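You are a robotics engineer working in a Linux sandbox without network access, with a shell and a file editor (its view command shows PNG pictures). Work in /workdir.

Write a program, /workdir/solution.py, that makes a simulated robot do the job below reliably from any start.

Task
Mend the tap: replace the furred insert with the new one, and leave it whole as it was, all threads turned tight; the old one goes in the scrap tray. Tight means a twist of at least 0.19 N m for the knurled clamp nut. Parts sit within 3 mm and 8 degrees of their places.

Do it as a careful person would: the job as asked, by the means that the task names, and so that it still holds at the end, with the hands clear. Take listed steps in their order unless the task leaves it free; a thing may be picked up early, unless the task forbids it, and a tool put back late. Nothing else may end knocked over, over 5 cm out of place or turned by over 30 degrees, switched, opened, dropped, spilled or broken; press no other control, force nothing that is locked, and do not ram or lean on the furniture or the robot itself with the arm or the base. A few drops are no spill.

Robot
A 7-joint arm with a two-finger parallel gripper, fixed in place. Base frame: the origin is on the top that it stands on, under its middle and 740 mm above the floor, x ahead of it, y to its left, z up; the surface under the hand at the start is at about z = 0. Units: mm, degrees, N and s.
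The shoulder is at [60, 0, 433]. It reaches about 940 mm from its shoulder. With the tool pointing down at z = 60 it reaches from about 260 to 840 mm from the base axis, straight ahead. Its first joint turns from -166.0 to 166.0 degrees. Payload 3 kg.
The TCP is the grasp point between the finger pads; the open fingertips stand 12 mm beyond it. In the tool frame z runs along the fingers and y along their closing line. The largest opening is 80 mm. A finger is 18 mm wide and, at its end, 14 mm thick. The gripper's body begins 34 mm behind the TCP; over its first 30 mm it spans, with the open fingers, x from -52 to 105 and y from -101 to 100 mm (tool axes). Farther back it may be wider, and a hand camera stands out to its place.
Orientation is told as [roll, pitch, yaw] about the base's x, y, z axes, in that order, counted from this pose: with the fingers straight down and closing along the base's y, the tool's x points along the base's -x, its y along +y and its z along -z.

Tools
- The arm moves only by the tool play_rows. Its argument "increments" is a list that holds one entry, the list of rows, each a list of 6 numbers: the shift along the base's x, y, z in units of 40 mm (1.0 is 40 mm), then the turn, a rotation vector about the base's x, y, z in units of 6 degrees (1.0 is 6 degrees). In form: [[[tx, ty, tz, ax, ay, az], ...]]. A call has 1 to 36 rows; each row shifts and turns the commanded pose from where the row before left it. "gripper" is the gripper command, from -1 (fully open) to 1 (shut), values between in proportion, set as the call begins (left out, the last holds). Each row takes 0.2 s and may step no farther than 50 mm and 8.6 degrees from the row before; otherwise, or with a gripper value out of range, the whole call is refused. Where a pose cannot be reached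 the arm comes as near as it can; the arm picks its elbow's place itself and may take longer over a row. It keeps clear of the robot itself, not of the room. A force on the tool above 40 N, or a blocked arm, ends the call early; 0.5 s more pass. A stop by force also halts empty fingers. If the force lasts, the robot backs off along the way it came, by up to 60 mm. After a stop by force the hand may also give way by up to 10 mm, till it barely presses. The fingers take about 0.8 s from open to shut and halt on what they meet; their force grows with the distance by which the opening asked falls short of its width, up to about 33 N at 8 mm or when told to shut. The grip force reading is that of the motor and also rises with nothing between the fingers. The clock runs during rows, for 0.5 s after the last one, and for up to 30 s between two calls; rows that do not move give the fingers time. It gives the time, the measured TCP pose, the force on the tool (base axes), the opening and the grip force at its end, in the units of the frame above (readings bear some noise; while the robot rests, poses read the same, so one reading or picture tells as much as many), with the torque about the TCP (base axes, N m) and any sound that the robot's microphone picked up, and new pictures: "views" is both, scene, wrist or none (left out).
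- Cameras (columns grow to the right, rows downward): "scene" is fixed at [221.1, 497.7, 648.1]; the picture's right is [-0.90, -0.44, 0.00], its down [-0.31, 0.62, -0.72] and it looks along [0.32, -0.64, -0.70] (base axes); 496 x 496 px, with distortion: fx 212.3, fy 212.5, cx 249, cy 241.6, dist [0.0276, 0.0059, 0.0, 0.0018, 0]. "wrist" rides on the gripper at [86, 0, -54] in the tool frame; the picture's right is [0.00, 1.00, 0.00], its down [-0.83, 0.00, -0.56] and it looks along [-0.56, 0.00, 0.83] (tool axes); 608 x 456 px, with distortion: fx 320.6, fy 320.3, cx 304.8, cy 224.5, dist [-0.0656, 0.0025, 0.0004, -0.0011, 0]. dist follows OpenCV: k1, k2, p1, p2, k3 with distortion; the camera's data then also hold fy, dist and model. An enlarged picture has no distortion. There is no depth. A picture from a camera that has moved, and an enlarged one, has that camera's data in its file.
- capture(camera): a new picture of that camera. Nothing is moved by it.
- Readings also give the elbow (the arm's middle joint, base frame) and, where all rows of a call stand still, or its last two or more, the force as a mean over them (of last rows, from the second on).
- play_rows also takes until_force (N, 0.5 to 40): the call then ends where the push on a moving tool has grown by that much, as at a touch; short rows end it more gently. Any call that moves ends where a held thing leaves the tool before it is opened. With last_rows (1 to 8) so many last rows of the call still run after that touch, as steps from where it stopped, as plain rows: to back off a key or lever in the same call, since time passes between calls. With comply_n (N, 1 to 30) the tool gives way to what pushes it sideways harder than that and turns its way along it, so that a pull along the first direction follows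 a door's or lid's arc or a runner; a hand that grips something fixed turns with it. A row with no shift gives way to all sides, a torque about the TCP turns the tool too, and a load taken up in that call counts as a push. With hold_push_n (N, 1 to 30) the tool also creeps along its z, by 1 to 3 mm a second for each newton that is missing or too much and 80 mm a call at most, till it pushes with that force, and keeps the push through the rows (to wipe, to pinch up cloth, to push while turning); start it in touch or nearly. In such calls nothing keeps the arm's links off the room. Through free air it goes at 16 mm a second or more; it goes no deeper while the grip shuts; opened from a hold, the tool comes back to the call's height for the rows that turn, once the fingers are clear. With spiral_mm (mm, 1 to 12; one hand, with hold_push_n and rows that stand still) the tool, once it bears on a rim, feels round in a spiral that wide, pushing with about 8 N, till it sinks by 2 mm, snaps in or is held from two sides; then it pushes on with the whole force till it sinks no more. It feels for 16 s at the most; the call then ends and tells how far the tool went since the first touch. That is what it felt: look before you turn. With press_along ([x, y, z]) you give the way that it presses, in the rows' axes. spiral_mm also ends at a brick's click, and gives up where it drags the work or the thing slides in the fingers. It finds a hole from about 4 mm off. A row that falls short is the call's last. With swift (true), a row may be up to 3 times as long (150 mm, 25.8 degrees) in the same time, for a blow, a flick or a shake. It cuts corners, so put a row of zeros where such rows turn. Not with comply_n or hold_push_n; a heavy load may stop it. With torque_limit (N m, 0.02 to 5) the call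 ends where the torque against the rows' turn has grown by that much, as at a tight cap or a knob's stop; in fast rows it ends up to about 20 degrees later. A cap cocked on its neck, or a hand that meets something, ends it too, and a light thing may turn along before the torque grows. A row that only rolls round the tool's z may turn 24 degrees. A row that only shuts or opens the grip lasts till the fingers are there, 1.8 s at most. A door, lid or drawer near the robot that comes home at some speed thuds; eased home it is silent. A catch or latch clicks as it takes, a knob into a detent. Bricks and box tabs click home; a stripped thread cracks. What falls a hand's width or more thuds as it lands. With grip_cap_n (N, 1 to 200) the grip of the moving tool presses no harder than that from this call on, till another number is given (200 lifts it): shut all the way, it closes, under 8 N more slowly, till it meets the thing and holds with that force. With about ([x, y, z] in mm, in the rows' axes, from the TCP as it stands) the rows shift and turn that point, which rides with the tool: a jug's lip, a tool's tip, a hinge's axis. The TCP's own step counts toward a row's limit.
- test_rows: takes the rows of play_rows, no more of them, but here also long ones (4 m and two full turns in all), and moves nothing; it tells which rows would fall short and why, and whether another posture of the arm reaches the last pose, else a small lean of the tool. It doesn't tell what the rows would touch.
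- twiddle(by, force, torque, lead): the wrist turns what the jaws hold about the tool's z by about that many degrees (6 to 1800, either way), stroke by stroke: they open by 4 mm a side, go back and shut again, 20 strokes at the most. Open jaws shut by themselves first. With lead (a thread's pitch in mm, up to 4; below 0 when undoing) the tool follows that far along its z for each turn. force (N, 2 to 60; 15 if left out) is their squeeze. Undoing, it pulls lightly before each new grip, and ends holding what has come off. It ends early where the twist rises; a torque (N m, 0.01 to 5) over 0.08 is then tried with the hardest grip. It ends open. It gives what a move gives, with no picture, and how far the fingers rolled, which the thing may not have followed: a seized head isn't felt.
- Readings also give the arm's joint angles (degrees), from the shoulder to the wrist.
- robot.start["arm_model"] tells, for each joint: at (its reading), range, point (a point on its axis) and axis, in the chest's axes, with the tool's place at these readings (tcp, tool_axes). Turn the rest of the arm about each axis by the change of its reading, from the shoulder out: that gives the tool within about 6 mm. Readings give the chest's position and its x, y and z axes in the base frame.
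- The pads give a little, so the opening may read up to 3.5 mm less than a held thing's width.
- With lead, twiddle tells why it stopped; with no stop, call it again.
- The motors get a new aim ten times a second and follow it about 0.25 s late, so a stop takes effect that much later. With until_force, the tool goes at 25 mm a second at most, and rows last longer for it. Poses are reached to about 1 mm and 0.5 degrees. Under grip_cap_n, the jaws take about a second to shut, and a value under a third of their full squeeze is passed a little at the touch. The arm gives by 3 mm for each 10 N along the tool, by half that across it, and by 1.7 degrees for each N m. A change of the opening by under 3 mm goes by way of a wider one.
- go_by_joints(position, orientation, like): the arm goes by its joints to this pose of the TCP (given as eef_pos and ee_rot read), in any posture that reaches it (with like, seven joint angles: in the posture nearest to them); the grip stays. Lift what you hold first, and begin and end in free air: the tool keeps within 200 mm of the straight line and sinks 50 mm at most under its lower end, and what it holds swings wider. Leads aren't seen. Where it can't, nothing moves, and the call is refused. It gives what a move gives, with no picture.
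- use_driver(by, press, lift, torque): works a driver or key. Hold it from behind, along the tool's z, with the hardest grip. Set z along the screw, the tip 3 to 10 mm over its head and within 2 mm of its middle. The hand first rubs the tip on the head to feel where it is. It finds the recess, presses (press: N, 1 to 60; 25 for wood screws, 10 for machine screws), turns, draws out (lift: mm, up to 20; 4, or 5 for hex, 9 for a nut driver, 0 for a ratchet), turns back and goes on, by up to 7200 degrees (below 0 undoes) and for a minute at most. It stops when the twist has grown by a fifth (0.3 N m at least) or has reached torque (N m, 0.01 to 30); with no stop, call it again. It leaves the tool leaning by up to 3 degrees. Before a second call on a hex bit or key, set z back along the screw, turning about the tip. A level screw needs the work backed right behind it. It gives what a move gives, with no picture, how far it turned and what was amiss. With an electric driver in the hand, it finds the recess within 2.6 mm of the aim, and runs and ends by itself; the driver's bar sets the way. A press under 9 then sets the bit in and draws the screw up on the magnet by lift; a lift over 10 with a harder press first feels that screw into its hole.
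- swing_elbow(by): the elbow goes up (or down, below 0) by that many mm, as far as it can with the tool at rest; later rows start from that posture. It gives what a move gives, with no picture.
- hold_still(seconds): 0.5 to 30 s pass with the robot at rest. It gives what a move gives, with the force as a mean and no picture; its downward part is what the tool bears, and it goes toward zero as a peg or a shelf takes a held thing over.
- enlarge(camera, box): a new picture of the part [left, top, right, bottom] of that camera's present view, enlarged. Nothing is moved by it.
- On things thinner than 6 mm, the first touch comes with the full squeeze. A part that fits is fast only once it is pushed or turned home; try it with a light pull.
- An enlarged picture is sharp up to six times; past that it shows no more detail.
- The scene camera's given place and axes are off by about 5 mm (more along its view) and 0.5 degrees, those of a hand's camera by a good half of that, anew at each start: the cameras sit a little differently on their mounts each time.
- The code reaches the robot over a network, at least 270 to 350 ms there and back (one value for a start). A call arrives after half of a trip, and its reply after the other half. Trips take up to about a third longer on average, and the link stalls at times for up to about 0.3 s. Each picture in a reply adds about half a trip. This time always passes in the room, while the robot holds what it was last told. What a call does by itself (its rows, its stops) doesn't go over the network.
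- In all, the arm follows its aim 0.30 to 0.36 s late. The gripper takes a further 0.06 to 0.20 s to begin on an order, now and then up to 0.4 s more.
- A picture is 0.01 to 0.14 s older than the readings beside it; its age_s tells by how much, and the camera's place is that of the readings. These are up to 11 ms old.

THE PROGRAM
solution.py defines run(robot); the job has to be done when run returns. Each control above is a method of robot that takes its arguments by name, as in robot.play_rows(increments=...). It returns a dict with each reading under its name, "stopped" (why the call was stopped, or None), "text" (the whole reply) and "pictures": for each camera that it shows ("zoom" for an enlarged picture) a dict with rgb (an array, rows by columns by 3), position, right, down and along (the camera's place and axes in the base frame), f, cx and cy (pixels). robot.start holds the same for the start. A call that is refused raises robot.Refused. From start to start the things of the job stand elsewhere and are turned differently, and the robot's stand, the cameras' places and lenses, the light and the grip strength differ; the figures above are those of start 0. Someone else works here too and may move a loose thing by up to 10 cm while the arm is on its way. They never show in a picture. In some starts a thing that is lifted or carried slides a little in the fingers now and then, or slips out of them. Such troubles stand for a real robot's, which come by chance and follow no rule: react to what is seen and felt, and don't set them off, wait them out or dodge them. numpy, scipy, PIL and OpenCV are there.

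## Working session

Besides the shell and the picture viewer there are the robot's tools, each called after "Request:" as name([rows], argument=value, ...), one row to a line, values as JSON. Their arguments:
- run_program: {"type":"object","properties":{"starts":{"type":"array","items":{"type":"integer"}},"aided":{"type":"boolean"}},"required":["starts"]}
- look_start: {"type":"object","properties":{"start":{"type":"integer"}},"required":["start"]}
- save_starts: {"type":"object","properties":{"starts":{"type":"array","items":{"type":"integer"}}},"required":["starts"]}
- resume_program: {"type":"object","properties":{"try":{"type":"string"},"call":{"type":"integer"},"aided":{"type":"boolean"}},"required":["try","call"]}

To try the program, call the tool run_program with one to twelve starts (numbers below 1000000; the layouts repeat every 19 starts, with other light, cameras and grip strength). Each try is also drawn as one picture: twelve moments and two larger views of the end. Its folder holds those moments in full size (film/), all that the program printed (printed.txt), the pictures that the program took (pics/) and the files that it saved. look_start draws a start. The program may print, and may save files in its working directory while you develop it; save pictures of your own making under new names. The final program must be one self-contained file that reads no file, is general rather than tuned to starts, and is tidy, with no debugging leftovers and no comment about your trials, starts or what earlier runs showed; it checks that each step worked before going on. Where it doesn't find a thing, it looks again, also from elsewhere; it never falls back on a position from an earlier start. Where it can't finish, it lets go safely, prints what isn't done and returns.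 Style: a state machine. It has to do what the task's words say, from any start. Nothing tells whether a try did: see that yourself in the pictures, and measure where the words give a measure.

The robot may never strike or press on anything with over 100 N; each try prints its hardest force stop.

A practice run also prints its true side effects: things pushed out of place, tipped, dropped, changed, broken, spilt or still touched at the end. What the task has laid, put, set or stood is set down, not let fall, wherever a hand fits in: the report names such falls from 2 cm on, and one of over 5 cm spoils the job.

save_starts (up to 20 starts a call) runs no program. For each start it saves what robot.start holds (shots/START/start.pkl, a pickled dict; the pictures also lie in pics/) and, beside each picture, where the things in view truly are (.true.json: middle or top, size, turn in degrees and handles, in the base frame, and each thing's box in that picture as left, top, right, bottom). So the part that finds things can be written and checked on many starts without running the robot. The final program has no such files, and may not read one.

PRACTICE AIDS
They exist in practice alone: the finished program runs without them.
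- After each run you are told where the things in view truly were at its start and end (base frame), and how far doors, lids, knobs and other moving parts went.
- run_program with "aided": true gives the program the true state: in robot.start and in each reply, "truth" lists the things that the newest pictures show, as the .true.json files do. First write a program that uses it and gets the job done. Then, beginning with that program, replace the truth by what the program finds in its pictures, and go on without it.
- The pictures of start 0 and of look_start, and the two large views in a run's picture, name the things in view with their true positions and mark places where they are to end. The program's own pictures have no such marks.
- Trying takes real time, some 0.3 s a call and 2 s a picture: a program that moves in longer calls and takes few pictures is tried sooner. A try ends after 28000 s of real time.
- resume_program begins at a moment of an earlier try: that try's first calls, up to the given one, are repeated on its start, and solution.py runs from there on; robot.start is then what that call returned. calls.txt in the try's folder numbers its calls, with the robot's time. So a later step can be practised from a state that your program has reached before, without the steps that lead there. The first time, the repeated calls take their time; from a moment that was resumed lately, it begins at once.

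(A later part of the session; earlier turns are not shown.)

```bash
cd /workdir; cat src/d_arm.py src/e_bench.py
```

```text
# ---------------------------------------------------------------- the arm

SHOULDER = np.array([60.0, 0.0, 433.0])
UPPER_ARM, FOREARM = 327.0, 393.0
DOWN = pose(pitch=180)
WIDE_OPEN = 80.0
HARD, GENTLE = 200, 28   # caps on the grip's force
ROW_UNITS = np.repeat([40, 6], 3)   # mm and degrees
LEAST_TWIST, MIDDLE_TWIST, MOST_TWIST = -90.0, 45.0, 180.0


class Setback(Exception):
    """A step did not work; it may be tried again."""


class OutOfReach(Setback):
    """The arm fell short of a pose."""


class HemmedIn(Setback):
    """The hand has no room to take the part."""


class Slipped(Setback):
    """The part has left the fingers."""


def bearing(place):
    return math.degrees(math.atan2(place[1] - SHOULDER[1], place[0] - SHOULDER[0]))


def twist_of(tool):
    """The hand's turn against the arm's own direction."""
    return wrap(yaw_of(tool @ DOWN) - bearing(tool[:, 3]) - MIDDLE_TWIST) + MIDDLE_TWIST


def upright(place, twist):
    """The tool's pose with the fingers straight down."""
    return pose(place, bearing(place) + twist) @ DOWN


def wrist_of(tool):
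    """How far the wrist is out from the shoulder, and how far over it."""
    out, along = np.r_[heading(bearing(tool[:, 3])), 0], tool[:3, 2]
    wrist = tool[:3, 3] - SHOULDER - 207 * along - 88 * (out - (out @ along) * along)
    return wrist @ out, wrist[2]


def shortfall(tool):
    """How far a pose must move out from the base (in, below 0) to be well within reach."""
    out, up = wrist_of(tool)
    least, most = (math.sqrt(max(r * r - up * up, 0)) - out for r in (218, 703))
    return min(max(0, least, 228 - norm(tool[:2, 3] - SHOULDER[:2])), most)


def strain(tool):
    """Roughly how far the sixth joint must bend back beyond an easy angle."""
    out, up = wrist_of(tool)
    span = math.hypot(out, up)
    slope = math.acos(min((FOREARM ** 2 + span ** 2 - UPPER_ARM ** 2) / (2 * FOREARM * span), 1))
    lean = math.asin(tool[:2, 2] @ heading(bearing(tool[:, 3])))
    return max(0, math.degrees(slope + lean - math.atan2(up, out)) - 102)


def within_reach(tool):
    return pose(shortfall(tool) * heading(bearing(tool[:, 3]))) @ tool


def in_reach(tool):
    return shortfall(tool) == 0 and LEAST_TWIST + 10 <= twist_of(tool) <= MOST_TWIST - 10


def between(start, end, shares):
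    """Poses on the straight way from one to another, with the wrist turning within its range."""
    def terms(tool):
        lean = tool @ inv(upright(tool[:3, 3], twist_of(tool)))
        return np.r_[tool[:3, 3], twist_of(tool),
                     Rotation.from_matrix(lean[:3, :3]).as_rotvec(degrees=True)]

    first, last = terms(start), terms(end)
    mixes = (first + share * (last - first) for share in shares)
    return [jogged(upright(x[:3], x[3]), np.r_[0, 0, 0, x[4:]]) for x in mixes]


def steps_through(poses):
    """The shifts and turns that lead from the first pose through the others."""
    poses = np.array(poses)
    turns = Rotation.from_matrix(poses[1:, :3, :3] @ poses[:-1, :3, :3].transpose(0, 2, 1))
    return np.hstack([np.diff(poses[:, :3, 3], axis=0), turns.as_rotvec(degrees=True)])


def rows_through(poses):
    return [(steps_through(poses) / ROW_UNITS).tolist()]


def leg(start, end, step=42.0, rate=8.0):
    """Poses to an end, at most step mm and rate degrees apart, with a soft start and stop."""
    count = max(norm(end[:3, 3] - start[:3, 3]) / step, abs(twist_of(end) - twist_of(start)) / rate)
    ramp = 3 if step > 10 else 1
    while True:
        count = math.ceil(count) + 1
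        speeds = np.minimum(np.minimum(np.arange(count) + 1, np.arange(count, 0, -1)), ramp)
        poses = between(start, end, np.cumsum(speeds) / speeds.sum())
        poses = [within_reach(tool) for tool in poses]
        steps = steps_through([within_reach(start)] + poses)
        over = max(norm(steps[:, :3], axis=1).max() / step, norm(steps[:, 3:], axis=1).max() / rate)
        if over <= 1:
            return poses
        count = count * min(over, 1.2) - 0.5


class Arm:
    """Moves the hand, keeps its readings and takes its pictures."""

    def __init__(self, robot):
        self.robot = robot
        self.part = None    # what the fingers hold
        self.held = None    # its pose in the tool's frame
        self.span = None    # the opening with which it was taken
        self.read(robot.start)
        self.aim = self.tool
        self.camera = Camera(robot.start["pictures"]["wrist"], self.tool)

    def read(self, reply):
        roll, pitch, yaw = reply["ee_rot"]
        self.tool = pose(reply["eef_pos"], yaw, pitch, roll) @ DOWN
        self.opening = reply["grip_width"]
        self.torque = reply["moment"][2]
        self.joints = reply["joint angles"]

    def is_bent(self):
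        """Whether the elbow or the wrist has drifted far out of the arm's upright plane."""
        return max(abs(self.joints[2]), abs(self.joints[4])) > 35

    def straighten(self, tool):
        """Goes to an upright pose in the plain posture; needs free air all round."""
        place = tool[:3, 3]
        like = [bearing(place), 0, 0, self.joints[3], 0, 50, -twist_of(tool)]
        self.read(self.robot.go_by_joints(position=place.tolist(), like=like,
                                          orientation=[0, 0, yaw_of(tool @ DOWN)]))
        self.aim = tool

    def reaches(self, tool):
        """Asks the arm whether it can come down to a pose from where it is."""
        ends = [raised(end, max(0, 220 - end[2, 3])) for end in (self.aim, tool)]
        way = [within_reach(step) for step in between(*ends, np.linspace(0, 1, 5))]
        reply = self.robot.test_rows(increments=rows_through([self.aim, *way, raised(tool, -5)]))
        return f"{len(way) + 1} (row" not in reply["text"]

    def first_in_reach(self, options):
        """Of (pose, merit) pairs, the best pose that the arm reaches."""
        tools = [tool for tool, _ in ranked(options)]
        if not tools:
            raise Setback("no pose for the hand is within reach")
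        return next(filter(self.reaches, tools[:8] + tools[8:80:4]), tools[0])

    def follow(self, poses, opening=None, **options):
        """Plays the rows through the poses; tells whether a touch or twist ended them early."""
        if opening is not None:
            options["gripper"] = float(np.clip(1 - opening / 40, -1, 1))
        guarded = options.keys() & {"until_force", "torque_limit", "hold_push_n"}
        stopped = None
        while poses and not stopped:
            batch, poses = poses[:36], poses[36:]
            reply = self.robot.play_rows(increments=rows_through([self.aim] + batch), **options)
            self.read(reply)
            stopped = reply["stopped"] or ""
            miss = steps_through([self.tool, batch[-1]])
            short = "out of reach" in reply["text"] and not stopped and norm(miss) > 4
            if "row's line" in stopped:
                self.aim = raised(batch[-1], self.tool[2, 3] - batch[-1][2, 3])
            elif stopped or short or "hold_push_n" in options:
                self.aim = self.tool
            else:
                self.aim = batch[-1]
            if self.part:
                self.part.pose = self.tool @ self.held
                if self.opening < self.span - 6:
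                    raise Slipped(f"the {self.part.name} slipped from the fingers")
            if short:
                raise OutOfReach("a pose was out of reach")
            if stopped and not guarded:
                raise Setback(stopped)
        return bool(stopped)

    def move(self, *goals, opening=None, wary=False):
        """Goes by way of the goals; when wary, slowly and only until it touches something."""
        goals = [within_reach(goal) for goal in goals]
        poses = [tool for start, end in zip([self.aim] + goals, goals) for tool in leg(start, end)]
        if self.follow(poses, opening, **({"until_force": 8} if wary else {})):
            raise Setback("the hand met something on its way")

    def ease(self, goal, opening=None):
        """Comes slowly to a pose in free air nearby, and learns from what it is missed by."""
        for _ in range(3):
            self.follow(leg(self.aim, goal, 5, 3) + [goal], opening)
            close = norm(self.tool[:3, 3] - goal[:3, 3]) < 1.5
            self.aim = between(self.aim, self.tool, [0.35 if close else 0.8])[0]
            if close:
                return

    def feel(self, z, force, step=5.0, slow=0.0):
        """Goes straight up or down to a height, the last mm slowly; tells whether it touched."""
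        end = raised(self.aim, z - self.aim[2, 3])
        if slow and self.aim[2, 3] > z + slow:
            poses = leg(self.aim, raised(end, slow), step) + leg(raised(end, slow), end, 2)
        else:
            poses = leg(self.aim, end, 2 if slow else step)
        return self.follow(poses, until_force=force)

    def spin(self, twist, rise=0.0, rate=22.0, **options):
        """Turns the hand on the spot."""
        start = upright(self.aim[:3, 3], twist_of(self.aim))
        end = upright(self.aim[:3, 3] + [0, 0, rise], twist)
        return self.follow([start] + leg(start, end, 5, rate), **options)

    def shut_on(self, part, squeeze=HARD):
        """Closes the fingers and makes sure that they hold the part."""
        self.follow([self.aim], opening=0, grip_cap_n=squeeze)
        if abs(self.opening - part.width) > 3.5:
            self.follow([self.aim], opening=part.width + 26)
            raise Setback(f"the fingers did not close on the {part.name}")
        self.part, self.held, self.span = part, inv(self.tool) @ part.pose, self.opening
        self.held[1, 3] = 0

    def let_go(self, gap=24.0):
        self.part = None
        self.follow([self.aim], opening=self.opening + gap)

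    def look(self):
        picture = self.robot.capture(camera="wrist")["pictures"]["wrist"]
        return View(self.camera, picture, self.opening)

    def look_at(self, thing, placed, margin):
        """An enlarged view of the room that a thing takes at a pose, with a margin round it."""
        low, high = (f(thing.shape.outline(), 0) for f in (np.min, np.max))
        corners = np.array(np.meshgrid(*zip(low - [margin, margin, 0], high + [margin, margin, 0])))
        to_camera = inv(self.tool @ self.camera.mount) @ placed
        pixels = to_pixels(self.camera.lens, apply(to_camera, corners.reshape(3, -1).T))
        size = np.array(self.camera.lens["rgb"].shape[1::-1])
        pixels = np.clip(pixels, 0, size)
        half = size / 2 * np.clip((np.ptp(pixels, axis=0) / size).max(), 1 / 6, 1)
        if half[0] > 0.45 * size[0]:
            return self.look()
        middle = np.clip((pixels.min(0) + pixels.max(0)) / 2, half, size - half)
        box = [int(x) for x in np.r_[middle - half, middle + half]]
        picture = self.robot.enlarge(camera="wrist", box=box)["pictures"]["zoom"]
        return View(self.camera, picture, self.opening)

    def look_round(self, take=None):
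        """Views to four sides from where the hand stands."""
        twists = np.linspace(LEAST_TWIST, MOST_TWIST, 4)
        views = []
        for twist in twists if twist_of(self.aim) < MIDDLE_TWIST else twists[::-1]:
            self.spin(twist)
            views.append((take or self.look)())
        return views


# ---------------------------------------------------------------- room to move

HAND_BOXES = [((-52, -101, -150), (40, 101, -34)), ((0, -60, -150), (112, 60, -34)),
              ((-60, -60, -290), (60, 60, -150))]
WRIST_BOX = [((-250, -100, 135), (40, 100, 500))]
CLUTTER_HEIGHT = 300.0
STAND_RADIUS, STAND_HEIGHT = 300.0, 110.0   # the robot's own stand
HOVER = 65.0
STOOP = 27.0   # the most that the hand can lean to its camera's side, down at the table


def gap_to(boxes, frame, points):
    """The least distance from boxes in a frame to the points; below 0 if some lie inside."""
    local = apply(inv(frame), points)
    gaps = []
    for low, high in boxes:
        outside = np.maximum(low - local, local - high)
        gaps.append(norm(np.maximum(outside, 0), axis=1) + np.minimum(outside.max(1), 0))
    return np.min(gaps, initial=200.0)


def clearance(tool, opening, points, part=None, held=None):
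    """The least distance from the hand and a held part to the points."""
    half = opening / 2
    fingers = [((-9, -half - 14, -5), (9, half + 14, 12)),
               ((-11, -half - 30, -34), (11, half + 30, -5))]
    points = points[np.abs(points[:, :2] - tool[:2, 3]).max(1) < 200 + 200 * norm(tool[:2, 2])]
    return min(gap_to(HAND_BOXES + fingers, tool, points),
               gap_to(part.shape.boxes(), tool @ held, points) if part else np.inf)


def wrist_clearance(place, points):
    return gap_to(WRIST_BOX, pose(place, bearing(place)), points)


class Bench:
    """What stands on the table, and the ways and poses that keep clear of it."""

    CELL, HALF = 5.0, 520.0

    def __init__(self, things):
        self.things = things
        self.tap = None
        self.clutter = np.zeros((0, 3))
        self.tried = []   # places that were chosen for parking

    def map_clutter(self, views):
        """Takes whatever is neither bare table nor a known thing to be a tall obstacle."""
        axis = np.arange(-self.HALF, self.HALF + 1, self.CELL)
        self.grid = np.dstack(np.meshgrid(axis, axis, 0)) + self.tap[:3, 3]
        blocked = cluttered(views, self.grid)
        for placed, low, high in ((self.tap, (-90, -75), (165, 75)),
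                                  (self.things.tray.pose, (-80, -70), (80, 70)),
                                  (self.things.new.pose, (-32, -32), (32, 32))):
            local = apply(inv(placed), self.grid)[..., :2]
            blocked &= ~((local > low) & (local < high)).all(2)
        blocked = ndimage.binary_opening(blocked, iterations=2)
        blocked |= ndimage.binary_fill_holes(ndimage.binary_closing(blocked, iterations=4))
        self.room = ndimage.distance_transform_edt(~blocked) * self.CELL
        rim = self.grid[blocked & ~ndimage.binary_erosion(blocked, border_value=1)][::2]
        walls = np.vstack([rim + [0, 0, z] for z in np.arange(CLUTTER_HEIGHT, 0, -29)])
        by_stand = norm(walls[:, :2], axis=1) < STAND_RADIUS
        self.clutter = walls[~by_stand | (walls[:, 2] < STAND_HEIGHT)]

    def room_at(self, place):
        """How far a place on the table is from the clutter."""
        cell = (place[1::-1] - self.grid[0, 0, 1::-1]) / self.CELL
        return ndimage.map_coordinates(self.room, cell[:, None], order=0)[0]

    def is_open(self, thing, placed):
        """Whether a thing could be at a pose: on the tap, or on the table where nothing else is."""
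        middle = np.r_[thing.middle(placed)[:2], 25]
        gaps = [gap_to(PLATE.boxes(), self.tap, [middle])]
        gaps += [gap_to(other.shape.boxes(), other.pose, [middle])
                 for other in self.things.all if other is not thing]
        return placed[2, 3] > 80 or (min(gaps) > 8 and self.room_at(middle) > 5
                                     and norm(middle) < 880)

    def solids(self, without=None):
        """Points all over the tap and the loose things."""
        points = [apply(thing.pose, thing.shape.outline()) for thing in self.things.all
                  if thing.pose is not None and thing is not without]
        if self.tap is not None:
            points.append(apply(self.tap, BODY.outline()))
        return np.vstack(points + [np.zeros((0, 3))])

    def on_tap(self, part):
        return apart(part.pose, self.tap) < 25 and part.pose[2, 3] > 80

    def is_seated(self, part):
        return self.on_tap(part) and part.pose[2, 3] < part.seat + 4

    def in_tray(self, part):
        x, y, z = apply(inv(self.things.tray.pose), part.middle(part.pose))
        return abs(x) < 50 and abs(y) < 40 and z < 26

    def route(self, arm, goal, opening):
        """The corners of the lowest way up, across and down that keeps clear of everything."""
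        solids = self.solids(arm.part)

        def gaps(poses, points):
            return [clearance(tool, opening, points, arm.part, arm.held) for tool in poses]

        lowest = max(arm.aim[2, 3], goal[2, 3])
        for z in np.arange(lowest, max(lowest + 1, CLUTTER_HEIGHT + 130), 12):
            ends = [within_reach(raised(tool, z - tool[2, 3])) for tool in (arm.aim, goal)]
            across = [within_reach(tool) for tool in between(*ends, np.linspace(0, 1, 20))]
            beside = np.minimum(gaps(across, self.clutter),
                                [wrist_clearance(tool[:3, 3], self.clutter) for tool in across])
            if (min(gaps(across, solids)) > 14
                    and min(beside) > min(14, beside[0] - 5, beside[-1] - 5)):
                break
        return [end for end, tool in zip(ends, (arm.aim, goal)) if z > tool[2, 3] + 1] + [goal]

    def leeway(self, tool, opening, solids, enough):
        """How well the hand keeps clear; the clutter counts less, as it is mapped too large."""
        return (min(clearance(tool, opening, solids), enough)
                + 0.5 * min(clearance(tool, opening, self.clutter) - enough, 0))

    def upright_grips(self, part, leans):
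        """(merit, pose) pairs for taking a standing part from above."""
        stand, turns = part.pose, range(0, 360, 15)
        if self.is_seated(part):
            stand = pose((*part.pose[:2, 3], part.seat), yaw_of(part.pose))
        if part.shape is LEVER:
            turns = [min((0, 180), key=lambda turn: abs(
                twist_of(self.tap @ pose(yaw=turn) @ DOWN) - MIDDLE_TWIST))]
        for lean, turn in product(leans, turns):
            grip = pose((0, 0, part.grip), turn, lean) @ DOWN
            stranded = part.keeps_turn and not in_reach(part.fitted(self.tap) @ grip)
            yield -0.1 * abs(lean) - 8 * stranded, stand @ grip

    @staticmethod
    def fallen_grips(part):
        """(merit, pose) pairs for taking a fallen part: stooping toward its top, or upright."""
        x, y, z = part.pose[:3, 2]
        if z < -0.7:
            waist, grips = part.crown - part.waist - 5, product(range(0, 360, 15), [STOOP])
        else:
            top = math.degrees(math.atan2(y, x))
            waist, grips = part.waist, [(top + 180, STOOP), (top + 180, 0), (top, 0)]
        for turn, lean in grips:
            tool = pose(apply(part.pose, (0, 0, waist)), turn) @ DOWN @ pose(pitch=-lean)
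            yield 0.6 * lean, tool @ pose((0, 0, -7))

    def grasp(self, part, arm):
        """The pose in which to take a part; the hand leans only where it is short of room."""
        solids = np.zeros((0, 3)) if self.on_tap(part) else self.solids(part)
        opening = part.width + 26
        for leans, least in (((0,), 8), ((0, -15, 15, -22, 22, -28, 28), -6)):
            grips = self.upright_grips(part, leans) if part.stands else self.fallen_grips(part)
            tool = arm.first_in_reach(
                (tool, merit + self.leeway(tool, opening, solids, 25) - 500 * (not in_reach(tool))
                 - 3 * strain(tool) - 0.04 * abs(twist_of(tool) - MIDDLE_TWIST)
                 - 0.02 * abs(twist_of(tool) - twist_of(arm.aim))) for merit, tool in grips)
            if clearance(tool, opening, solids) >= least:
                return tool
        raise HemmedIn(f"the hand has no room at the {part.name}")

    def sweep(self, part, arm, ways, z, length):
        """The start and end of a push at a part with the shut fingers, by the freest of some ways.

        z is the height of the fingertips.
        """
        solids, middle = self.solids(part), part.middle(part.pose)
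        body = apply(part.pose, part.shape.outline()) - middle
        standing = solids[solids[:, 2] > 9]
        options = []
        for way in ways:
            ahead, beside = (np.r_[heading(way + turn), 0] for turn in (0, 90))
            behind = (body[np.abs(body @ beside) < 20] @ ahead).min() - 22
            landing = pose(length * ahead) @ part.pose
            room = min(gap_to(part.shape.boxes(), landing, standing), self.room_at(landing[:, 3]))
            for twist in range(-75, 170, 15):
                start = upright(np.r_[middle[:2], z + 12] + behind * ahead, twist)
                end = pose((length + 12) * ahead) @ start
                gap = min(clearance(tool, 0, solids) for tool in (start, end))
                if room > 5 and gap > 0 and in_reach(start) and in_reach(end):
                    options.append((start, end, min(gap, 15) + 0.3 * min(room, 90)
                                    - 0.1 * abs(wrap(yaw_of(start) - way, 180))))
        if not options:
            raise HemmedIn(f"the hand has no room to push the {part.name}")
        return ranked(options)[0][:2]

    @staticmethod
    def fitting(part, held, target, twist):
        """The tool's pose that puts a held part at a pose in the tap, nearest to a twist."""
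        options = []
        for turn in range(0, 360, max(part.period, 180) if part.period else 5):
            tool = target @ pose(yaw=turn) @ inv(held)
            cost = abs(wrap(turn)) if part.keeps_turn else abs(twist_of(tool) - twist)
            options.append((cost + 500 * (not in_reach(tool)), tool))
        return min(options, key=lambda option: option[0])[1]

    def parking(self, part, arm):
        """The tool's pose that puts the held part on free table, out of later steps' way."""
        for _ in range(8):
            tool = self.free_stand(part, arm)
            self.tried.append(part.middle(tool @ arm.held)[:2])
            if arm.reaches(tool):
                return tool
        raise Setback(f"no free place for the {part.name} is within reach")

    @staticmethod
    def laying(part, arm):
        """The hand's lean for putting the held part down, and the twists to try with it.

        The hand cannot lean far enough to stand a fallen part quite upright, so the part is let go
        on the edge of its foot and rocks the rest of the way. One that was taken upright across
        its side, or on its head, is laid so that the hand can stoop toward its top next time.
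        """
        x, _, z = (arm.held @ inv(part.rest))[:3, 2]
        slant = math.degrees(math.atan2(x, -z))
        if abs(slant) > 75:
            lean = slant - 102 if slant > 120 else 0
            return lean, (140, 115, 90, 20, -20) if slant > 0 else (-40, -65, -15, 160)
        sway = 0.55 * math.degrees(math.atan2(2 * part.radius, part.height))
        lean = min(slant, 90 - STOOP - sway)
        usual = 10 if lean > 12 else twist_of(arm.aim)
        return lean, sorted(range(-30, 151, 30), key=lambda twist: abs(twist - usual))

    def free_stand(self, part, arm):
        lean, twists = self.laying(part, arm)
        lying = DOWN @ pose(pitch=lean) @ arm.held
        offset = np.r_[part.middle(lying)[:2], apply(lying, part.shape.outline())[:, 2].min()]
        hand = pose(-offset) @ DOWN @ pose(pitch=lean)
        obstacles = np.vstack([self.solids(part), self.clutter])
        places = self.grid[::3, ::3][self.room[::3, ::3] > 60]
        spread = norm(places[:, :2], axis=1)
        places = places[(370 < spread) & (spread < 740)]
        way = norm(places - self.tap[:3, 3], axis=1)
        places, way = places[way.argsort()], np.sort(way)
        for farthest, margin in ((260, 26), (300, 18), (340, 12), (500, 12)):
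            free = (125 < way) & (way < farthest)
            for spot in self.tried:
                free &= norm(places[:, :2] - spot, axis=1) > 35
            for other in self.things.all:
                if other is not part and not self.on_tap(other):
                    least = other.extent + part.extent + 2 * margin
                    if other in (self.things.new, self.things.tray) and part.height > 40:
                        least = max(least, 120 + part.extent + margin)
                    free &= norm(places[:, :2] - other.pose[:2, 3], axis=1) > least
            for place in places[free]:
                if wrist_clearance(place, self.clutter) < margin:
                    continue
                for tool in (pose(place, bearing(place) + twist) @ hand for twist in twists):
                    if (in_reach(tool) and strain(tool) < 2 and
                            clearance(tool, arm.opening + 26, obstacles, part, arm.held) > margin):
                        return tool
        raise Setback(f"there is no free place for the {part.name}")

    def scrapping(self, part, arm):
        """The tool's pose that stands the held part in the tray, as near its middle as it can."""
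        solids, tray = self.solids(part), self.things.tray.pose
        lean_axis = np.r_[heading(bearing(tray[:, 3]) - 90), 0]
        stands = []
        for lean in (0, 8, 16, 24) if norm(tray[:2, 3]) > 600 else (0,):
            lift = TRAY_FLOOR + part.radius * math.sin(math.radians(lean))
            for x, y in np.mgrid[-32:33:8, -24:25:8].reshape(2, -1).T:
                stand = nudge(np.r_[apply(tray, (x, y, lift)), lean * lean_axis])
                if shortfall(stand @ inv(arm.held)) == 0:
                    stands.append((0.15 * math.hypot(x, y) + 0.3 * lean, stand))
        options = []
        for cost, stand in sorted(stands, key=lambda option: option[0])[:42:2]:
            tools = [stand @ pose(yaw=turn) @ inv(arm.held) for turn in range(0, 360, 15)]
            options += [(tool, self.leeway(tool, part.width + 12, solids, 15) - cost
                         - 0.02 * abs(twist_of(tool) - MIDDLE_TWIST))
                        for tool in tools if in_reach(tool)]
        return arm.first_in_reach(options)
```

```bash
cd /workdir; cat src/f_job.py
```

```text
# ---------------------------------------------------------------- the job

STROKE = (-70.0, 170.0)   # the hand's twist at the two ends of a stroke on the nut
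TIGHT, FIRM = 0.21, 0.29   # N m: enough for the nut, and the most that is asked of it
FIT_TURNS = (0, 0, 4, -4, 8, -8)
MOST_TRIES = 12


class Job:
    """A state machine: each state is a method that gives the next one, or None at the end.

    Each step takes one part (look, grasp, lift), delivers it (park, scrap or fit) and checks it.
    """

    def __init__(self, robot):
        self.refusal = robot.Refused
        self.arm = Arm(robot)
        self.things = things = Things()
        self.bench = Bench(things)
        self.steps = ([(part, self.park) for part in things.stack] + [(things.old, self.scrap)]
                      + [(part, self.fit) for part in [things.new] + things.stack[::-1]])
        self.home = self.arm.tool[:2, 3]
        self.views = []
        self.guide = None        # where the thing stands that the next part must slip over
        self.nut_is_on = True
        self.tries = self.misfits = 0

    @property
    def part(self):
        return self.steps[0][0]

    @property
    def deliver(self):
        return self.steps[0][1]

    def run(self):
        state = self.survey
        while state:
            try:
                state = state()
            except (Setback, self.refusal) as trouble:
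                print(f"Setback: {trouble}")
                self.tries += 1
                if state in (self.give_up, self.finish):
                    return
                if self.tries >= MOST_TRIES:
                    state = self.give_up
                elif isinstance(trouble, HemmedIn) and state != self.shove:
                    state = self.shove
                else:
                    state = self.after_slip if isinstance(trouble, Slipped) else self.back_off

    # ------------------------------------------------------------ moves that states share

    def travel(self, goal, opening=None):
        width = self.arm.opening if opening is None else opening
        self.arm.move(*self.bench.route(self.arm, goal, width), opening=opening)

    def limber(self):
        """Straightens the arm, high over the tap, if its posture has drifted."""
        if self.arm.is_bent():
            high = upright(apply(self.bench.tap, (0, 0, 390)), MIDDLE_TWIST)
            with suppress(OutOfReach):
                self.travel(high)
            if self.arm.tool[2, 3] > 150:
                self.arm.straighten(high)

    def confirm(self, part):
        """Looks closely whether a part stands where it is thought to, and notes its pose."""
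        self.travel(raised(self.bench.grasp(part, self.arm), HOVER), WIDE_OPEN)
        found = locate(part, self.arm.look_at(part, part.pose, 14), part.pose, 14)
        if found is not None:
            part.pose = found
        return found is not None

    def sightings(self, thing):
        """Poses that a thing may have, as seen from above its last place and round the tap."""
        tap = self.bench.tap[:2, 3]
        away = thing.pose[:2, 3] - tap
        vantages = [tap + away * min(1, 280 / (norm(away) + 1))]
        vantages += [tap + 140 * heading(turn) for turn in (0, 120, 240)]
        seen = []
        for vantage in vantages:
            self.travel(upright((*vantage, 350), twist_of(self.arm.aim)))
            guesses = [pose(vantage) @ rest for rest in thing.rests(1)]
            places = candidates(thing, self.arm.look_round(), guesses, 330,
                                partial(self.bench.is_open, thing))
            fresh = (place for place in places
                     if all(norm(thing.middle(place) - middle) > 22 for middle in seen))
            for place in islice(fresh, 2):
                seen.append(thing.middle(place))
                yield place

    def inspect(self, part, sighting):
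        """Looks at a spot from four sides; gives the part's pose if it is there in any way."""
        arm, bench = self.arm, self.bench
        middle = part.middle(sighting)
        if sighting[2, 3] > 80:
            z, likeness = 290, 0.5
            guesses = [raised(bench.tap, foot) for foot in np.arange(part.seat, part.mouth + 4, 6)]
        else:
            z, likeness = 230 if bench.room_at(middle) > 140 else 320, 0.42
            guesses = [pose(middle[:2]) @ rest for rest in part.rests(4)]
        self.travel(upright((*middle[:2], z), twist_of(arm.aim)), WIDE_OPEN)
        frame = pose(middle - (0, 0, part.height / 2), yaw_of(sighting))
        views = arm.look_round(lambda: arm.look_at(part, frame, 40))
        return identify(part, views, guesses, partial(bench.is_open, part), likeness)

    def set_down(self, tool):
        """Lowers the held part until the surface bears it, and lets go."""
        arm, part, z = self.arm, self.part, tool[2, 3]
        if not arm.feel(z - 10, 4, slow=18) or abs(arm.tool[2, 3] - z) > 15:
            raise Setback(f"the {part.name} did not come to rest where it should")
        arm.let_go(12 if part is self.things.old else 24)

    def push(self, ways, z, length):
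        """Sweeps the shut fingers into the part, to move it by about a length."""
        arm, part = self.arm, self.part
        start, end = self.bench.sweep(part, arm, ways, z, length)
        self.travel(raised(start, 2 * part.radius + 20), 0)
        if not arm.feel(start[2, 3], 6):
            arm.follow(leg(arm.aim, end, 4), until_force=8)
            part.pose = end @ inv(start) @ part.pose
        arm.move(raised(arm.aim, 120))

    def grip_nut(self, twist, squeeze):
        """Winds the open hand back round the nut and grips it."""
        arm, nut = self.arm, self.things.nut
        nut.pose = raised(self.bench.tap, nut.seat)
        arm.spin(twist)
        arm.ease(upright(apply(nut.pose, (0, 0, nut.grip + 0.7)), twist))
        arm.shut_on(nut, squeeze)

    def nip_up(self):
        """Turns the nut on by small steps; gives the twist that it bears in the last of them."""
        torques = []
        while len(torques) < 3 or (len(torques) < 8 and np.mean(torques[-3:]) < FIRM):
            self.arm.spin(twist_of(self.arm.aim) - 2.5)
            torques.append(self.arm.torque)
        return np.mean(torques[-3:])

    # ------------------------------------------------------------ states

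    def survey(self):
        """Finds the tap, the tray, the new insert and the free table."""
        arm, things, bench = self.arm, self.things, self.bench
        vantage = self.home + 130 * heading(100 * self.tries) * bool(self.tries)
        arm.move(raised(arm.aim, 450 - arm.aim[2, 3]), upright((*vantage, 450), twist_of(arm.aim)),
                 wary=bool(self.tries))
        self.views += arm.look_round()
        for rank, (guess, _) in enumerate(find_taps(self.views, vantage, 560)):
            above = upright((*guess[:2, 3], 430), twist_of(arm.aim))
            if shortfall(above) == 0:
                arm.move(above, wary=bool(rank or self.tries))
                views = arm.look_round()
                tap, agreement = fit_tap(self.views + views, reconcile(views, guess[:2, 3]))
                if agreement > 0.44:
                    break
        else:
            raise Setback("the tap was not found")
        self.views += views
        arm.move(upright((*tap[:2, 3], 260), twist_of(arm.aim)))
        near = arm.look_round()
        tap, _ = fit_tap(self.views + near, tap)
        arm.camera.table_colour = np.median(colours_on(views + near, tap, 160, 0), 0)
        for thing in (things.tray, things.new):
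            places = candidates(thing, self.views + near, [pose(tap[:2, 3])], 480)
            if not places:
                raise Setback(f"the {thing.name} was not found")
            thing.pose = places[0]
        for part in things.stack + [things.old]:
            part.pose = part.fitted(tap)
        bench.tap = tap
        bench.map_clutter(self.views)
        self.tries = 0
        return self.look

    def look(self):
        """Makes sure of the place of the step's part."""
        self.limber()
        if self.part is self.things.nut and self.nut_is_on:
            return self.find_axis
        return self.grasp if self.part.stands and self.confirm(self.part) else self.search

    def search(self):
        """Looks for a part that has been moved or has fallen: on the tap, then on the table."""
        part, tap = self.part, self.bench.tap
        likely = [part.fitted(tap)] if apart(part.pose, tap) < 100 else []
        for sighting in chain(likely, self.sightings(part)):
            found = self.inspect(part, sighting)
            if found is not None:
                part.pose = found
                return self.grasp
        self.tries += 4
        raise Setback(f"the {part.name} was not found")

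    def grasp(self):
        """Takes the part, unless it has come to its place by itself."""
        arm, part, bench = self.arm, self.part, self.bench
        if (part is self.things.collar and bench.is_seated(part)
                or part is self.things.old and bench.in_tray(part)):
            return self.advance
        if part is self.things.lever and not part.stands:
            return self.tip_over
        tool = bench.grasp(part, arm)
        self.travel(raised(tool, 42), part.width + 26)
        arm.ease(raised(tool, 27))
        arm.feel(tool[2, 3], 10, step=4)
        if abs(arm.tool[2, 3] - tool[2, 3]) > 3:
            raise Setback(f"the hand met something on its way to the {part.name}")
        arm.shut_on(part)
        return self.lift

    def shove(self):
        """Pushes a part to where the hand has room; one that could roll, only along its axis."""
        part = self.part
        x, y, z = part.pose[:3, 2]
        ways = range(0, 360, 15)
        if abs(z) < 0.7 and not part.handle:
            ways = math.degrees(math.atan2(y, x)) + np.array([0, 180])
        top = apply(part.pose, part.shape.outline())[:, 2].max()
        self.push(ways, max(top - 38, part.pose[2, 3] * part.stands + 3), 60)
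        return self.search

    def tip_over(self):
        """Pushes the lever from its side onto its foot."""
        part = self.part
        x, y, _ = part.pose[:3, 2]
        self.push([math.degrees(math.atan2(-y, -x))], part.pose[2, 3] + part.radius - 7, 28)
        self.tries += 1
        return self.search if self.tries < MOST_TRIES else self.give_up

    def find_axis(self):
        """Measures the tap's axis and the camera's error closely, on the nut."""
        arm, nut = self.arm, self.things.nut
        self.travel(upright(apply(self.bench.tap, (0, 0, 215)), twist_of(arm.aim)), WIDE_OPEN)
        nut.pose = nut.fitted(self.bench.tap)
        views = arm.look_round(lambda: arm.look_at(nut, nut.pose, 8))
        arm.camera.doubt(arm.camera.error)
        placed, agreement = refine(NUT + BOSS.raised(21).bare(), views, nut.pose,
                                   [2, 2, 0, 0, 0, 0], (3, 2, 1.2, 0.8, 0.6), calibrate=True)
        if agreement > nut.likeness:
            self.bench.tap = moved_to(self.bench.tap, placed[:2, 3])
        elif not self.tries:
            raise Setback("the clamp nut was not seen on the tap")
        arm.ease(upright(apply(self.bench.tap, (0, 0, 180)), twist_of(arm.aim)), nut.width + 18)
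        if arm.feel(nut.seat + nut.grip + 2, 10):
            raise Setback("the hand met something on its way to the clamp nut")
        return self.tighten if self.deliver == self.fit else self.unscrew

    def unscrew(self):
        """Turns the nut stroke by stroke until a light pull finds it free."""
        arm = self.arm
        for stroke in range(9):
            self.grip_nut(STROKE[0], HARD)
            arm.spin(STROKE[1], rise=1.2)
            if (stroke >= 4 or self.tries) and not arm.feel(arm.aim[2, 3] + 12, 10, step=2):
                self.nut_is_on = False
                return self.lift
            arm.let_go(15)
        raise Setback("the clamp nut did not come off")

    def lift(self):
        """Draws the held part out of the tap, or raises it off the table."""
        arm, part = self.arm, self.part
        rise = 25
        if self.bench.on_tap(part):
            rise = part.mouth + 10 - part.pose[2, 3]
        if arm.feel(arm.aim[2, 3] + rise, 15):
            self.nut_is_on |= part is self.things.nut and self.bench.on_tap(part)
            raise Setback(f"the {part.name} is caught")
        return self.carry

    def carry(self):
        return self.deliver if tilt_of(self.arm.held @ DOWN) < 10 else self.regrasp

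    def park(self):
        part = self.part
        tool = self.bench.parking(part, self.arm)
        self.travel(raised(tool, 70))
        self.set_down(tool)
        self.bench.tried.clear()
        if part.stands:
            part.pose = pose(part.pose[:2, 3], yaw_of(part.pose)) @ part.rest
        return self.check

    def regrasp(self):
        """Puts a part that is held aslant on free table, to take it again in a better way."""
        self.arm.move(raised(self.arm.aim, max(0, 230 - self.arm.aim[2, 3])))
        self.park()
        self.arm.move(raised(self.arm.aim, 200))
        self.tries += 1
        return self.look if self.tries < MOST_TRIES else self.give_up

    def scrap(self):
        """Makes sure of the tray's place and stands the furred insert in it."""
        arm, tray = self.arm, self.things.tray
        for guess in chain([tray.pose], self.sightings(tray)):
            tray.pose = guess
            self.travel(raised(self.bench.scrapping(self.part, arm), HOVER))
            found = locate(tray, arm.look(), guess, 20)
            if found is not None:
                break
        else:
            raise Setback("the scrap tray was not found")
        tray.pose = found
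        tool = self.bench.scrapping(self.part, arm)
        self.travel(raised(tool, 45))
        arm.ease(raised(tool, 32))
        self.set_down(tool)
        self.part.pose = pose((*self.part.pose[:2, 3], TRAY_FLOOR), yaw_of(self.part.pose))
        return self.check

    def fit(self):
        """Sees how the part sits in the fingers, lines it up and pushes it home."""
        arm, part, bench = self.arm, self.part, self.bench
        attempt, crosswise = divmod(self.misfits, 2 if part.period == 90 else 1)
        turn = FIT_TURNS[attempt % len(FIT_TURNS)] * bool(part.period) + 90 * crosswise
        place = bench.tap[:2, 3] if self.guide is None or attempt % 2 else self.guide
        target = pose((*place, part.seat), yaw_of(bench.tap) + turn)
        twist = (twist_of(arm.aim) + MIDDLE_TWIST) / 2
        twist = STROKE[1] if part is self.things.nut else twist
        lead = part.mouth - part.seat
        self.travel(raised(bench.fitting(part, arm.held, target, twist), lead + 16))
        seen = locate_held(part, arm.look_at(part, part.pose, 6), part.pose)
        if seen is not None:
            arm.held = inv(arm.tool) @ seen
        if tilt_of(arm.held @ DOWN) > 10:
            return self.regrasp
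        tool = bench.fitting(part, arm.held, target, twist)
        arm.ease(raised(tool, lead + 4))
        if not self.push_home(tool[2, 3]):
            self.misfits += 1
            raise Setback(f"the {part.name} did not go home")
        if apart(arm.tool, tool) > 1.2:
            arm.follow([moved_to(arm.aim, tool[:2, 3])] * 2)
        part.pose = pose((*place, part.seat), yaw_of(part.pose)) @ part.sag
        if part is self.things.nut:
            return self.tighten
        arm.let_go()
        return self.check

    def push_home(self, z):
        """Pushes lightly, then a little harder, then feeling round; tells whether it is home."""
        arm = self.arm
        for force, spiral in ((5, False), (10, False), (5, True)):
            if spiral:
                arm.follow([arm.aim] * 10, hold_push_n=6, spiral_mm=3)
            touched = arm.feel(z - 7, force, step=3)
            if touched and abs(arm.tool[2, 3] - z) < 2.5:
                return True
        return False

    def tighten(self):
        """Turns the nut on stroke by stroke until the wrist feels it tight."""
        arm, nut = self.arm, self.things.nut
        self.nut_is_on = True
        fast_strokes = 3 if arm.part is nut else 0
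        for stroke in range(9):
            if arm.part is None:
                self.grip_nut(STROKE[1], GENTLE)
            rate = 22 if stroke < fast_strokes else 7.2
            stopped = arm.spin(STROKE[0], rise=-1.2, rate=rate, torque_limit=0.17)
            if (stopped or arm.torque > 0.15) and self.nip_up() >= TIGHT:
                arm.let_go()
                nut.pose = nut.fitted(self.bench.tap)
                return self.check
            arm.let_go(15)
        raise Setback("the clamp nut did not get tight")

    def check(self):
        """Backs away and makes sure that the part stays where it belongs."""
        arm, part, things = self.arm, self.part, self.things
        arm.move(raised(arm.aim, HOVER))
        found = locate(part, arm.look_at(part, part.pose, 10), part.pose, 10)
        if found is None:
            raise Setback(f"the {part.name} is not seen where it was put")
        part.pose = found
        if self.deliver == self.fit:
            askew = abs(wrap(yaw_of(found) - yaw_of(self.bench.tap))) * (part is things.lever)
            if apart(found, self.bench.tap) > 2.5 or askew > 3:
                raise Setback(f"the {part.name} sits askew")
            self.guide = found[:2, 3] if part is things.new else None
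            if part in (things.shroud, things.ring):
                view = arm.look_at(things.cartridge, things.cartridge.pose, 4)
                stem, _ = refine(STEM, [view], things.cartridge.pose, [1.5, 1.5, 0, 0, 0, 3])
                self.guide = stem[:2, 3]
        return self.advance

    def advance(self):
        self.steps.pop(0)
        self.tries = self.misfits = 0
        return self.look if self.steps else self.finish

    def back_off(self):
        """After a setback: comes clear and takes the step up again."""
        arm = self.arm
        if self.bench.tap is None:
            return self.survey
        if arm.part is self.things.nut and self.nut_is_on:
            arm.let_go()
        with suppress(OutOfReach):
            if arm.part:
                self.lift()
            else:
                arm.feel(arm.aim[2, 3] + 50, 15)
        self.limber()
        return self.carry if arm.part else self.look

    def after_slip(self):
        """Lowers whatever the fingers still pinch, opens them and looks for the part.

        The cartridge may have lost its loose pressure ring, which then gets a step of its own.
        """
        arm, part, things = self.arm, self.part, self.things
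        if part is things.cartridge and things.collar.pose is None:
            part.shape = CORE + COLLAR.raised(23.4).bare()
            things.collar.pose = things.collar.fitted(self.bench.tap)
            self.steps.insert(self.steps.index((things.nut, self.fit)), (things.collar, self.fit))
        arm.part = None
        arm.follow([arm.aim] * 3)
        if arm.opening > 3:
            arm.feel(max(arm.aim[2, 3] - 150, 14), 4, step=3)
        arm.follow([arm.aim], opening=arm.span + 26)
        arm.feel(arm.aim[2, 3] + 50, 15)
        self.limber()
        return self.search

    def finish(self):
        self.arm.move(raised(self.arm.aim, 340 - self.arm.aim[2, 3]))

    def give_up(self):
        """Tells what is not done, stands down what is held and comes clear."""
        verbs = {self.park: "take off", self.scrap: "scrap", self.fit: "fit"}
        print("Not done:", "; ".join(f"{verbs[how]} the {part.name}" for part, how in self.steps))
        if self.arm.part:
            try:
                self.lift()
                self.park()
            except Setback:
                self.arm.feel(10, 5, step=3)
                self.arm.let_go()
        return self.finish


def run(robot):
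    Job(robot).run()
```

```bash
cd /workdir; cat fake.py hook.py src/z_dev.py build.sh lg.sh ld.py; ls; ls tries | tail -30
```

```text
"""A kinematic stand-in for smoke tests: replays a run's survey pictures, then follows rows."""
import json, glob, numpy as np, importlib, sys, os
from PIL import Image
from scipy.spatial.transform import Rotation as R
def load(f):
    d = json.load(open(f[:-4] + '.json')); d['rgb'] = np.array(Image.open(f).convert('RGB')); return d
class Fake:
    class Refused(Exception): pass
    def __init__(s, run):
        s.pics = [load(f) for f in sorted(glob.glob(f'/workdir/runs/{run}/0*survey*.png'))]; s.i = 0
        p = s.pics[0]; s.p = np.array(p['eef'], float); s.R = R.from_euler('xyz', p['rot'], degrees=True); s.w = 80.; s.width = None
        s.truth = list(p['truth'].values())
        s.start = s.reply(); s.start['pictures'] = {'wrist': p}
    def reply(s, stopped=None):
        return dict(eef_pos=s.p.tolist(), ee_rot=s.R.as_euler('xyz', degrees=True).tolist(), grip_width=s.w, moment=[0, 0, 0], contact_force=[0, 0, 0], finger_force=0, time=0, stopped=stopped, text='every row', **{'joint angles': [0, 0, 0, 130, 0, 30, 0]})
    def play_rows(s, increments, gripper=None, **k):
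        rows = np.array(increments[0]); assert len(rows) <= 36 and np.linalg.norm(rows[:, :3], axis=1).max() <= 1.25
        touch = k.get('until_force', 9) <= 4
        for r in rows[:len(rows) - 4 * touch]: s.p = s.p + 40 * r[:3]; s.R = R.from_rotvec(6 * r[3:], degrees=True) * s.R
        if gripper is not None: s.w = (1 - gripper) * 40
        if 'grip_cap_n' in k and s.width: s.w = s.width()
        return s.reply('touch' if touch else None)
    def test_rows(s, **k): return s.reply()
    def capture(s, **k):
        p = s.pics[min(s.i, len(s.pics) - 1)]; s.i += 1
        return dict(s.reply(), pictures={'wrist': p, 'zoom': p}, truth=list(p['truth'].values()))
    enlarge = capture

import random
_rng = random.Random(0); _done = set()
def _lie(self):
    arm, part = self.arm, self.part
    _S['state'] = 'drop'
    tool = self.bench.parking(part, arm); self.bench.tried.pop()
    self.travel(raised(tool, 200))
    way = heading(bearing(tool[:, 3]) - 90 + _rng.uniform(-70, 70))
    tipped = jogged(arm.aim, np.r_[0, 0, 0, 55 * way, 0])
    with suppress(Setback): arm.move(tipped); arm.move(raised(tipped, -130))
    arm.part = None
    with suppress(Setback): arm.follow([arm.aim] * 2, opening=80)
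    arm.move(raised(arm.aim, 150)); arm.move(upright(arm.aim[:3, 3], twist_of(arm.aim)), opening=0)
    arm.part = part; print('DROP lie', part.name)
    raise Slipped('practice')
def _high(self, over):
    arm, part, bench = self.arm, self.part, self.bench
    _S['state'] = 'drop'
    target = raised(bench.tap, part.mouth + _rng.uniform(5, 25))
    goal = bench.fitting(part, arm.held, target, twist_of(arm.aim))
    off = _rng.uniform(0, 9) if over else _rng.uniform(35, 140)
    self.travel(pose(off * heading(_rng.uniform(0, 360))) @ goal)
    arm.part = None
    arm.follow([arm.aim] * 2, opening=arm.opening + 8)
    arm.move(raised(arm.aim, 30)); arm.follow([arm.aim], opening=0)
    arm.part = part; print('DROP', 'over' if over else 'high', part.name, round(off))
    raise Slipped('practice')
_carry = Job.carry
def _c(self):
    key = (self.part.name, self.deliver.__name__)
    if key in _done or key not in _PLAN: return _carry(self)
    _done.add(key); mode = _PLAN[key]
    return (lambda: _lie(self)) if mode == 'lie' else (lambda: _high(self, mode == 'over'))
Job.carry = _c
_run = run
def run(robot):
    _rng.seed(int(robot.start['pictures']['wrist']['rgb'].sum()))
    _run(robot)


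# ================================================================ development appendix
import json as _json, time as _time, traceback as _tb
from PIL import Image as _Image
_LOG = open('log.txt', 'w')
def _log(*a): print(*a, file=_LOG, flush=True)
np.set_printoptions(precision=2, suppress=True, linewidth=200)
_S = dict(n=0, calls=0, job=None, state='', truth={}, r=None)
_NAMES = {'lever':'tap lever','heat stop ring':'heat stop ring','shroud':'tap shroud','clamp nut':'knurled clamp nut','cartridge':'tap cartridge','furred insert':'furred insert','new insert':'new insert','scrap tray':'scrap tray','pressure ring':'pressure ring'}
def _p(m): return 'None' if m is None else '(%.1f %.1f %.1f y%.1f t%.1f)' % (*m[:3, 3], yaw_of(m), tilt_of(m))
def _true(th):
    t = _S['truth'].get(_NAMES[th.name])
    return '' if not t else 'TRUE %s y%s t%s' % (t.get('centre', t.get('top')), t['yaw'], t.get('tilt'))
_T0 = _time.time()
def _count():
    _S['calls'] += 1
    if _S['calls'] > 1500 or _time.time() - _T0 > 4000: raise RuntimeError('dev cap')
class _Spy:
    def __init__(s, robot): s.robot = robot; s.start = robot.start; s.Refused = robot.Refused; _S['r'] = robot.start
    def _note(s, r):
        _count()
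        _S['truth'].update({t['name']: t for t in (r.get('truth') or [])})
        for k, p in (r.get('pictures') or {}).items():
            job = _S['job']
            name = '%03d_%s_%s%s' % (_S['n'], _S['state'], job.part.name.split()[-1 if 'insert' not in job.part.name else 0] if job.steps else '', 'z' if k == 'zoom' else ''); _S['n'] += 1
            _Image.fromarray(p['rgb']).save(name + '.png', compress_level=1)
            _json.dump({a: np.array(b).tolist() for a, b in p.items() if a != 'rgb'} | {'eef': _S['r']['eef_pos'], 'rot': _S['r']['ee_rot'], 'truth': _S['truth'], 'w': _S['r']['grip_width'], 'err': job.arm.camera.error.tolist()}, open(name + '.json', 'w'))
            _log(_S['calls'], '   pic', name)
        return r
    def capture(s, **k): return s._note(s.robot.capture(**k))
    def test_rows(s, **k):
        r = s.robot.test_rows(**k); _count()
        if 'every row' not in r['text']: _log(_S['calls'], '   test', r['text'][:170])
        return r
    def go_by_joints(s, **k):
        j = _S['r']['joint angles']
        try: r = s._note(s.robot.go_by_joints(**k))
        except s.Refused as e: _count(); _log(_S['calls'], '   go_by_joints refused', e, j); raise
        _S['r'] = r; _log(_S['calls'], '   go_by_joints', j, '->', r['joint angles'], 't', r['time'], 'e', np.round(np.array(r['eef_pos']) - k['position'], 1), r['stopped'] or '')
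        return r
    def enlarge(s, **k): return s._note(s.robot.enlarge(**k))
    def play_rows(s, **k):
        rows = np.array(k['increments'][0]); goal = _S['job'].arm.aim[:3, 3] + rows[:, :3].sum(0) * 40
        r = s._note(s.robot.play_rows(**k)); _S['r'] = r
        extra = [l[:150] for l in r['text'].split('\n') if not l.startswith(('joints allow', 'mean force', 'stopped in')) and l.split(':')[0] not in ('time','eef_pos','ee_rot','contact_force','moment','grip_width','finger_force','joint angles','elbow','chest position','chest axes')]
        _log(_S['calls'], ' n%d' % len(rows), {a[:7]: round(b, 2) for a, b in k.items() if a != 'increments'} or '', 't', r['time'], 'p', r['eef_pos'], 'e', np.round(np.array(r['eef_pos']) - goal, 1), 'r', r['ee_rot'], 'F', r['contact_force'], 'Mz', r['moment'][2], 'w', r['grip_width'], 'f', r['finger_force'], 'j', ' '.join('%.0f' % j for j in r['joint angles']), 'STOP ' + r['stopped'][:50] if r['stopped'] else '', extra or '')
        return r
def _wrap_state(name):
    f = getattr(Job, name)
    def g(self):
        _S['state'] = name; t = _time.process_time()
        _log('==', name, self.part.name if self.steps else '', 'tries', self.tries)
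        try: return f(self)
        except Exception as e: _log('!!', type(e).__name__, e); raise
        finally:
            if name in ('survey', 'find_axis'): _log('   tap', _p(self.bench.tap), 'tray', _p(self.things.tray.pose), 'new', _p(self.things.new.pose), 'cam', self.arm.camera.error, _true(self.things.shroud), 'cpu %.1f' % (_time.process_time() - t))
    g.__name__ = name
    setattr(Job, name, g)
for _n in 'survey look search shove tip_over grasp find_axis unscrew lift park regrasp scrap fit tighten check back_off after_slip finish give_up'.split(): _wrap_state(_n)
_refine = refine
def refine(*a, **k):
    out = _refine(*a, **k); _S.setdefault('ag', []).append(round(float(out[1]), 2)); return out
def _wrap_fn(name):
    f = globals()[name]
    def g(thing, view, guess, *a):
        _S['ag'] = []; out = f(thing, view, guess, *a)
        _log('   ', name, thing.name, 'guess', _p(guess), '->', _p(out), _S['ag'], _true(thing)); return out
    globals()[name] = g
_wrap_fn('locate'); _wrap_fn('locate_held')
_identify = identify
def identify(part, views, guesses, *a):
    _S['ag'] = []; out = _identify(part, views, guesses, *a)
    _log('    identify', part.name, 'guess', _p(guesses[0]), '->', _p(out), sorted(_S['ag'])[::-1][:6], _true(part)); return out
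_grasp = Bench.grasp
def _g(self, part, now):
    tool = _grasp(self, part, now); _log('    grasp pose', _p(tool @ DOWN), 'twist %.0f room %.0f' % (twist_of(tool), clearance(tool, part.width + 26, self.solids(part)))); return tool
Bench.grasp = _g
def run(robot):
    job = _S['job'] = Job(_Spy(robot))
    try: job.run()
    except Exception: _log(_tb.format_exc()); print(_tb.format_exc()[-600:])
    print('end', _S['r']['time'], 'calls', _S['calls'], 'left', len(job.steps))
#!/bin/bash
# build.sh [dev|final]
cat src/[a-y]_*.py > mend.py
[ "$1" = dev ] && cat mend.py src/z_dev.py > solution.py
[ "$1" = final ] && cp mend.py solution.py
python3 -c "import mend"
#!/bin/bash
# lg.sh run pattern before after
grep -B${3:-5} -A${4:-10} -E "$2" runs/$1/log.txt | sed -E "s/ e \[[^]]*\]//; s/Mz \S+ //; s/: the force on the tool changed by ?//; s/ +/ /g" | cut -c1-${5:-230}
import json, glob, pickle, numpy as np, cv2
from PIL import Image, ImageDraw
import mend as M
np.set_printoptions(precision=2, suppress=True, linewidth=170)
def pic(f):
    d = json.load(open(f[:-4] + '.json')); d['rgb'] = np.array(Image.open(f).convert('RGB')); return d
def camera(run):
    d = pic(sorted(glob.glob(f'/workdir/runs/{run}/000_*.png'))[0]); r = d['rot']
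    return M.Camera(d, M.pose(d['eef'], r[2], r[1], r[0]) @ M.DOWN)
def views(run, files, cam=None):
    cam = cam or camera(run); ps = [pic(f) for f in files]
    cam.error = np.array(ps[0]['err'])
    return [M.View(cam, p, p['w']) for p in ps]
def files(run, pat): return sorted(glob.glob(f'/workdir/runs/{run}/[0-9]*{pat}*.png'))
def draw(view, shape, placed):
    im = Image.fromarray(view.picture['rgb']); d = ImageDraw.Draw(im)
    e = shape.seen_from(M.apply(M.inv(placed), view.eye))
    for x, y in view.project(M.apply(placed, e[:, :3])): d.ellipse([x-1, y-1, x+1, y+1], fill='lime')
    return im
def sheet(ims, cols=4, W=456, H=342):
    m = Image.new('RGB', (W*cols, H*((len(ims)+cols-1)//cols)))
    for i, im in enumerate(ims): m.paste(im.resize((W, H)), (i % cols*W, i//cols*H))
    m.save('/workdir/pics/m.png')
__pycache__
build.sh
bundle.py
dev.py
dims.json
dv.py
exp
exp1.py
fake.py
hook.py
ld.py
lg.sh
lst.py
mend.py
mk.sh
mont.py
pics
runs
shots
solution.py
src
src_v1
src_v2
src_v3
start0
state.pkl
sub.pyls: cannot access 'tries': No such file or directory
```

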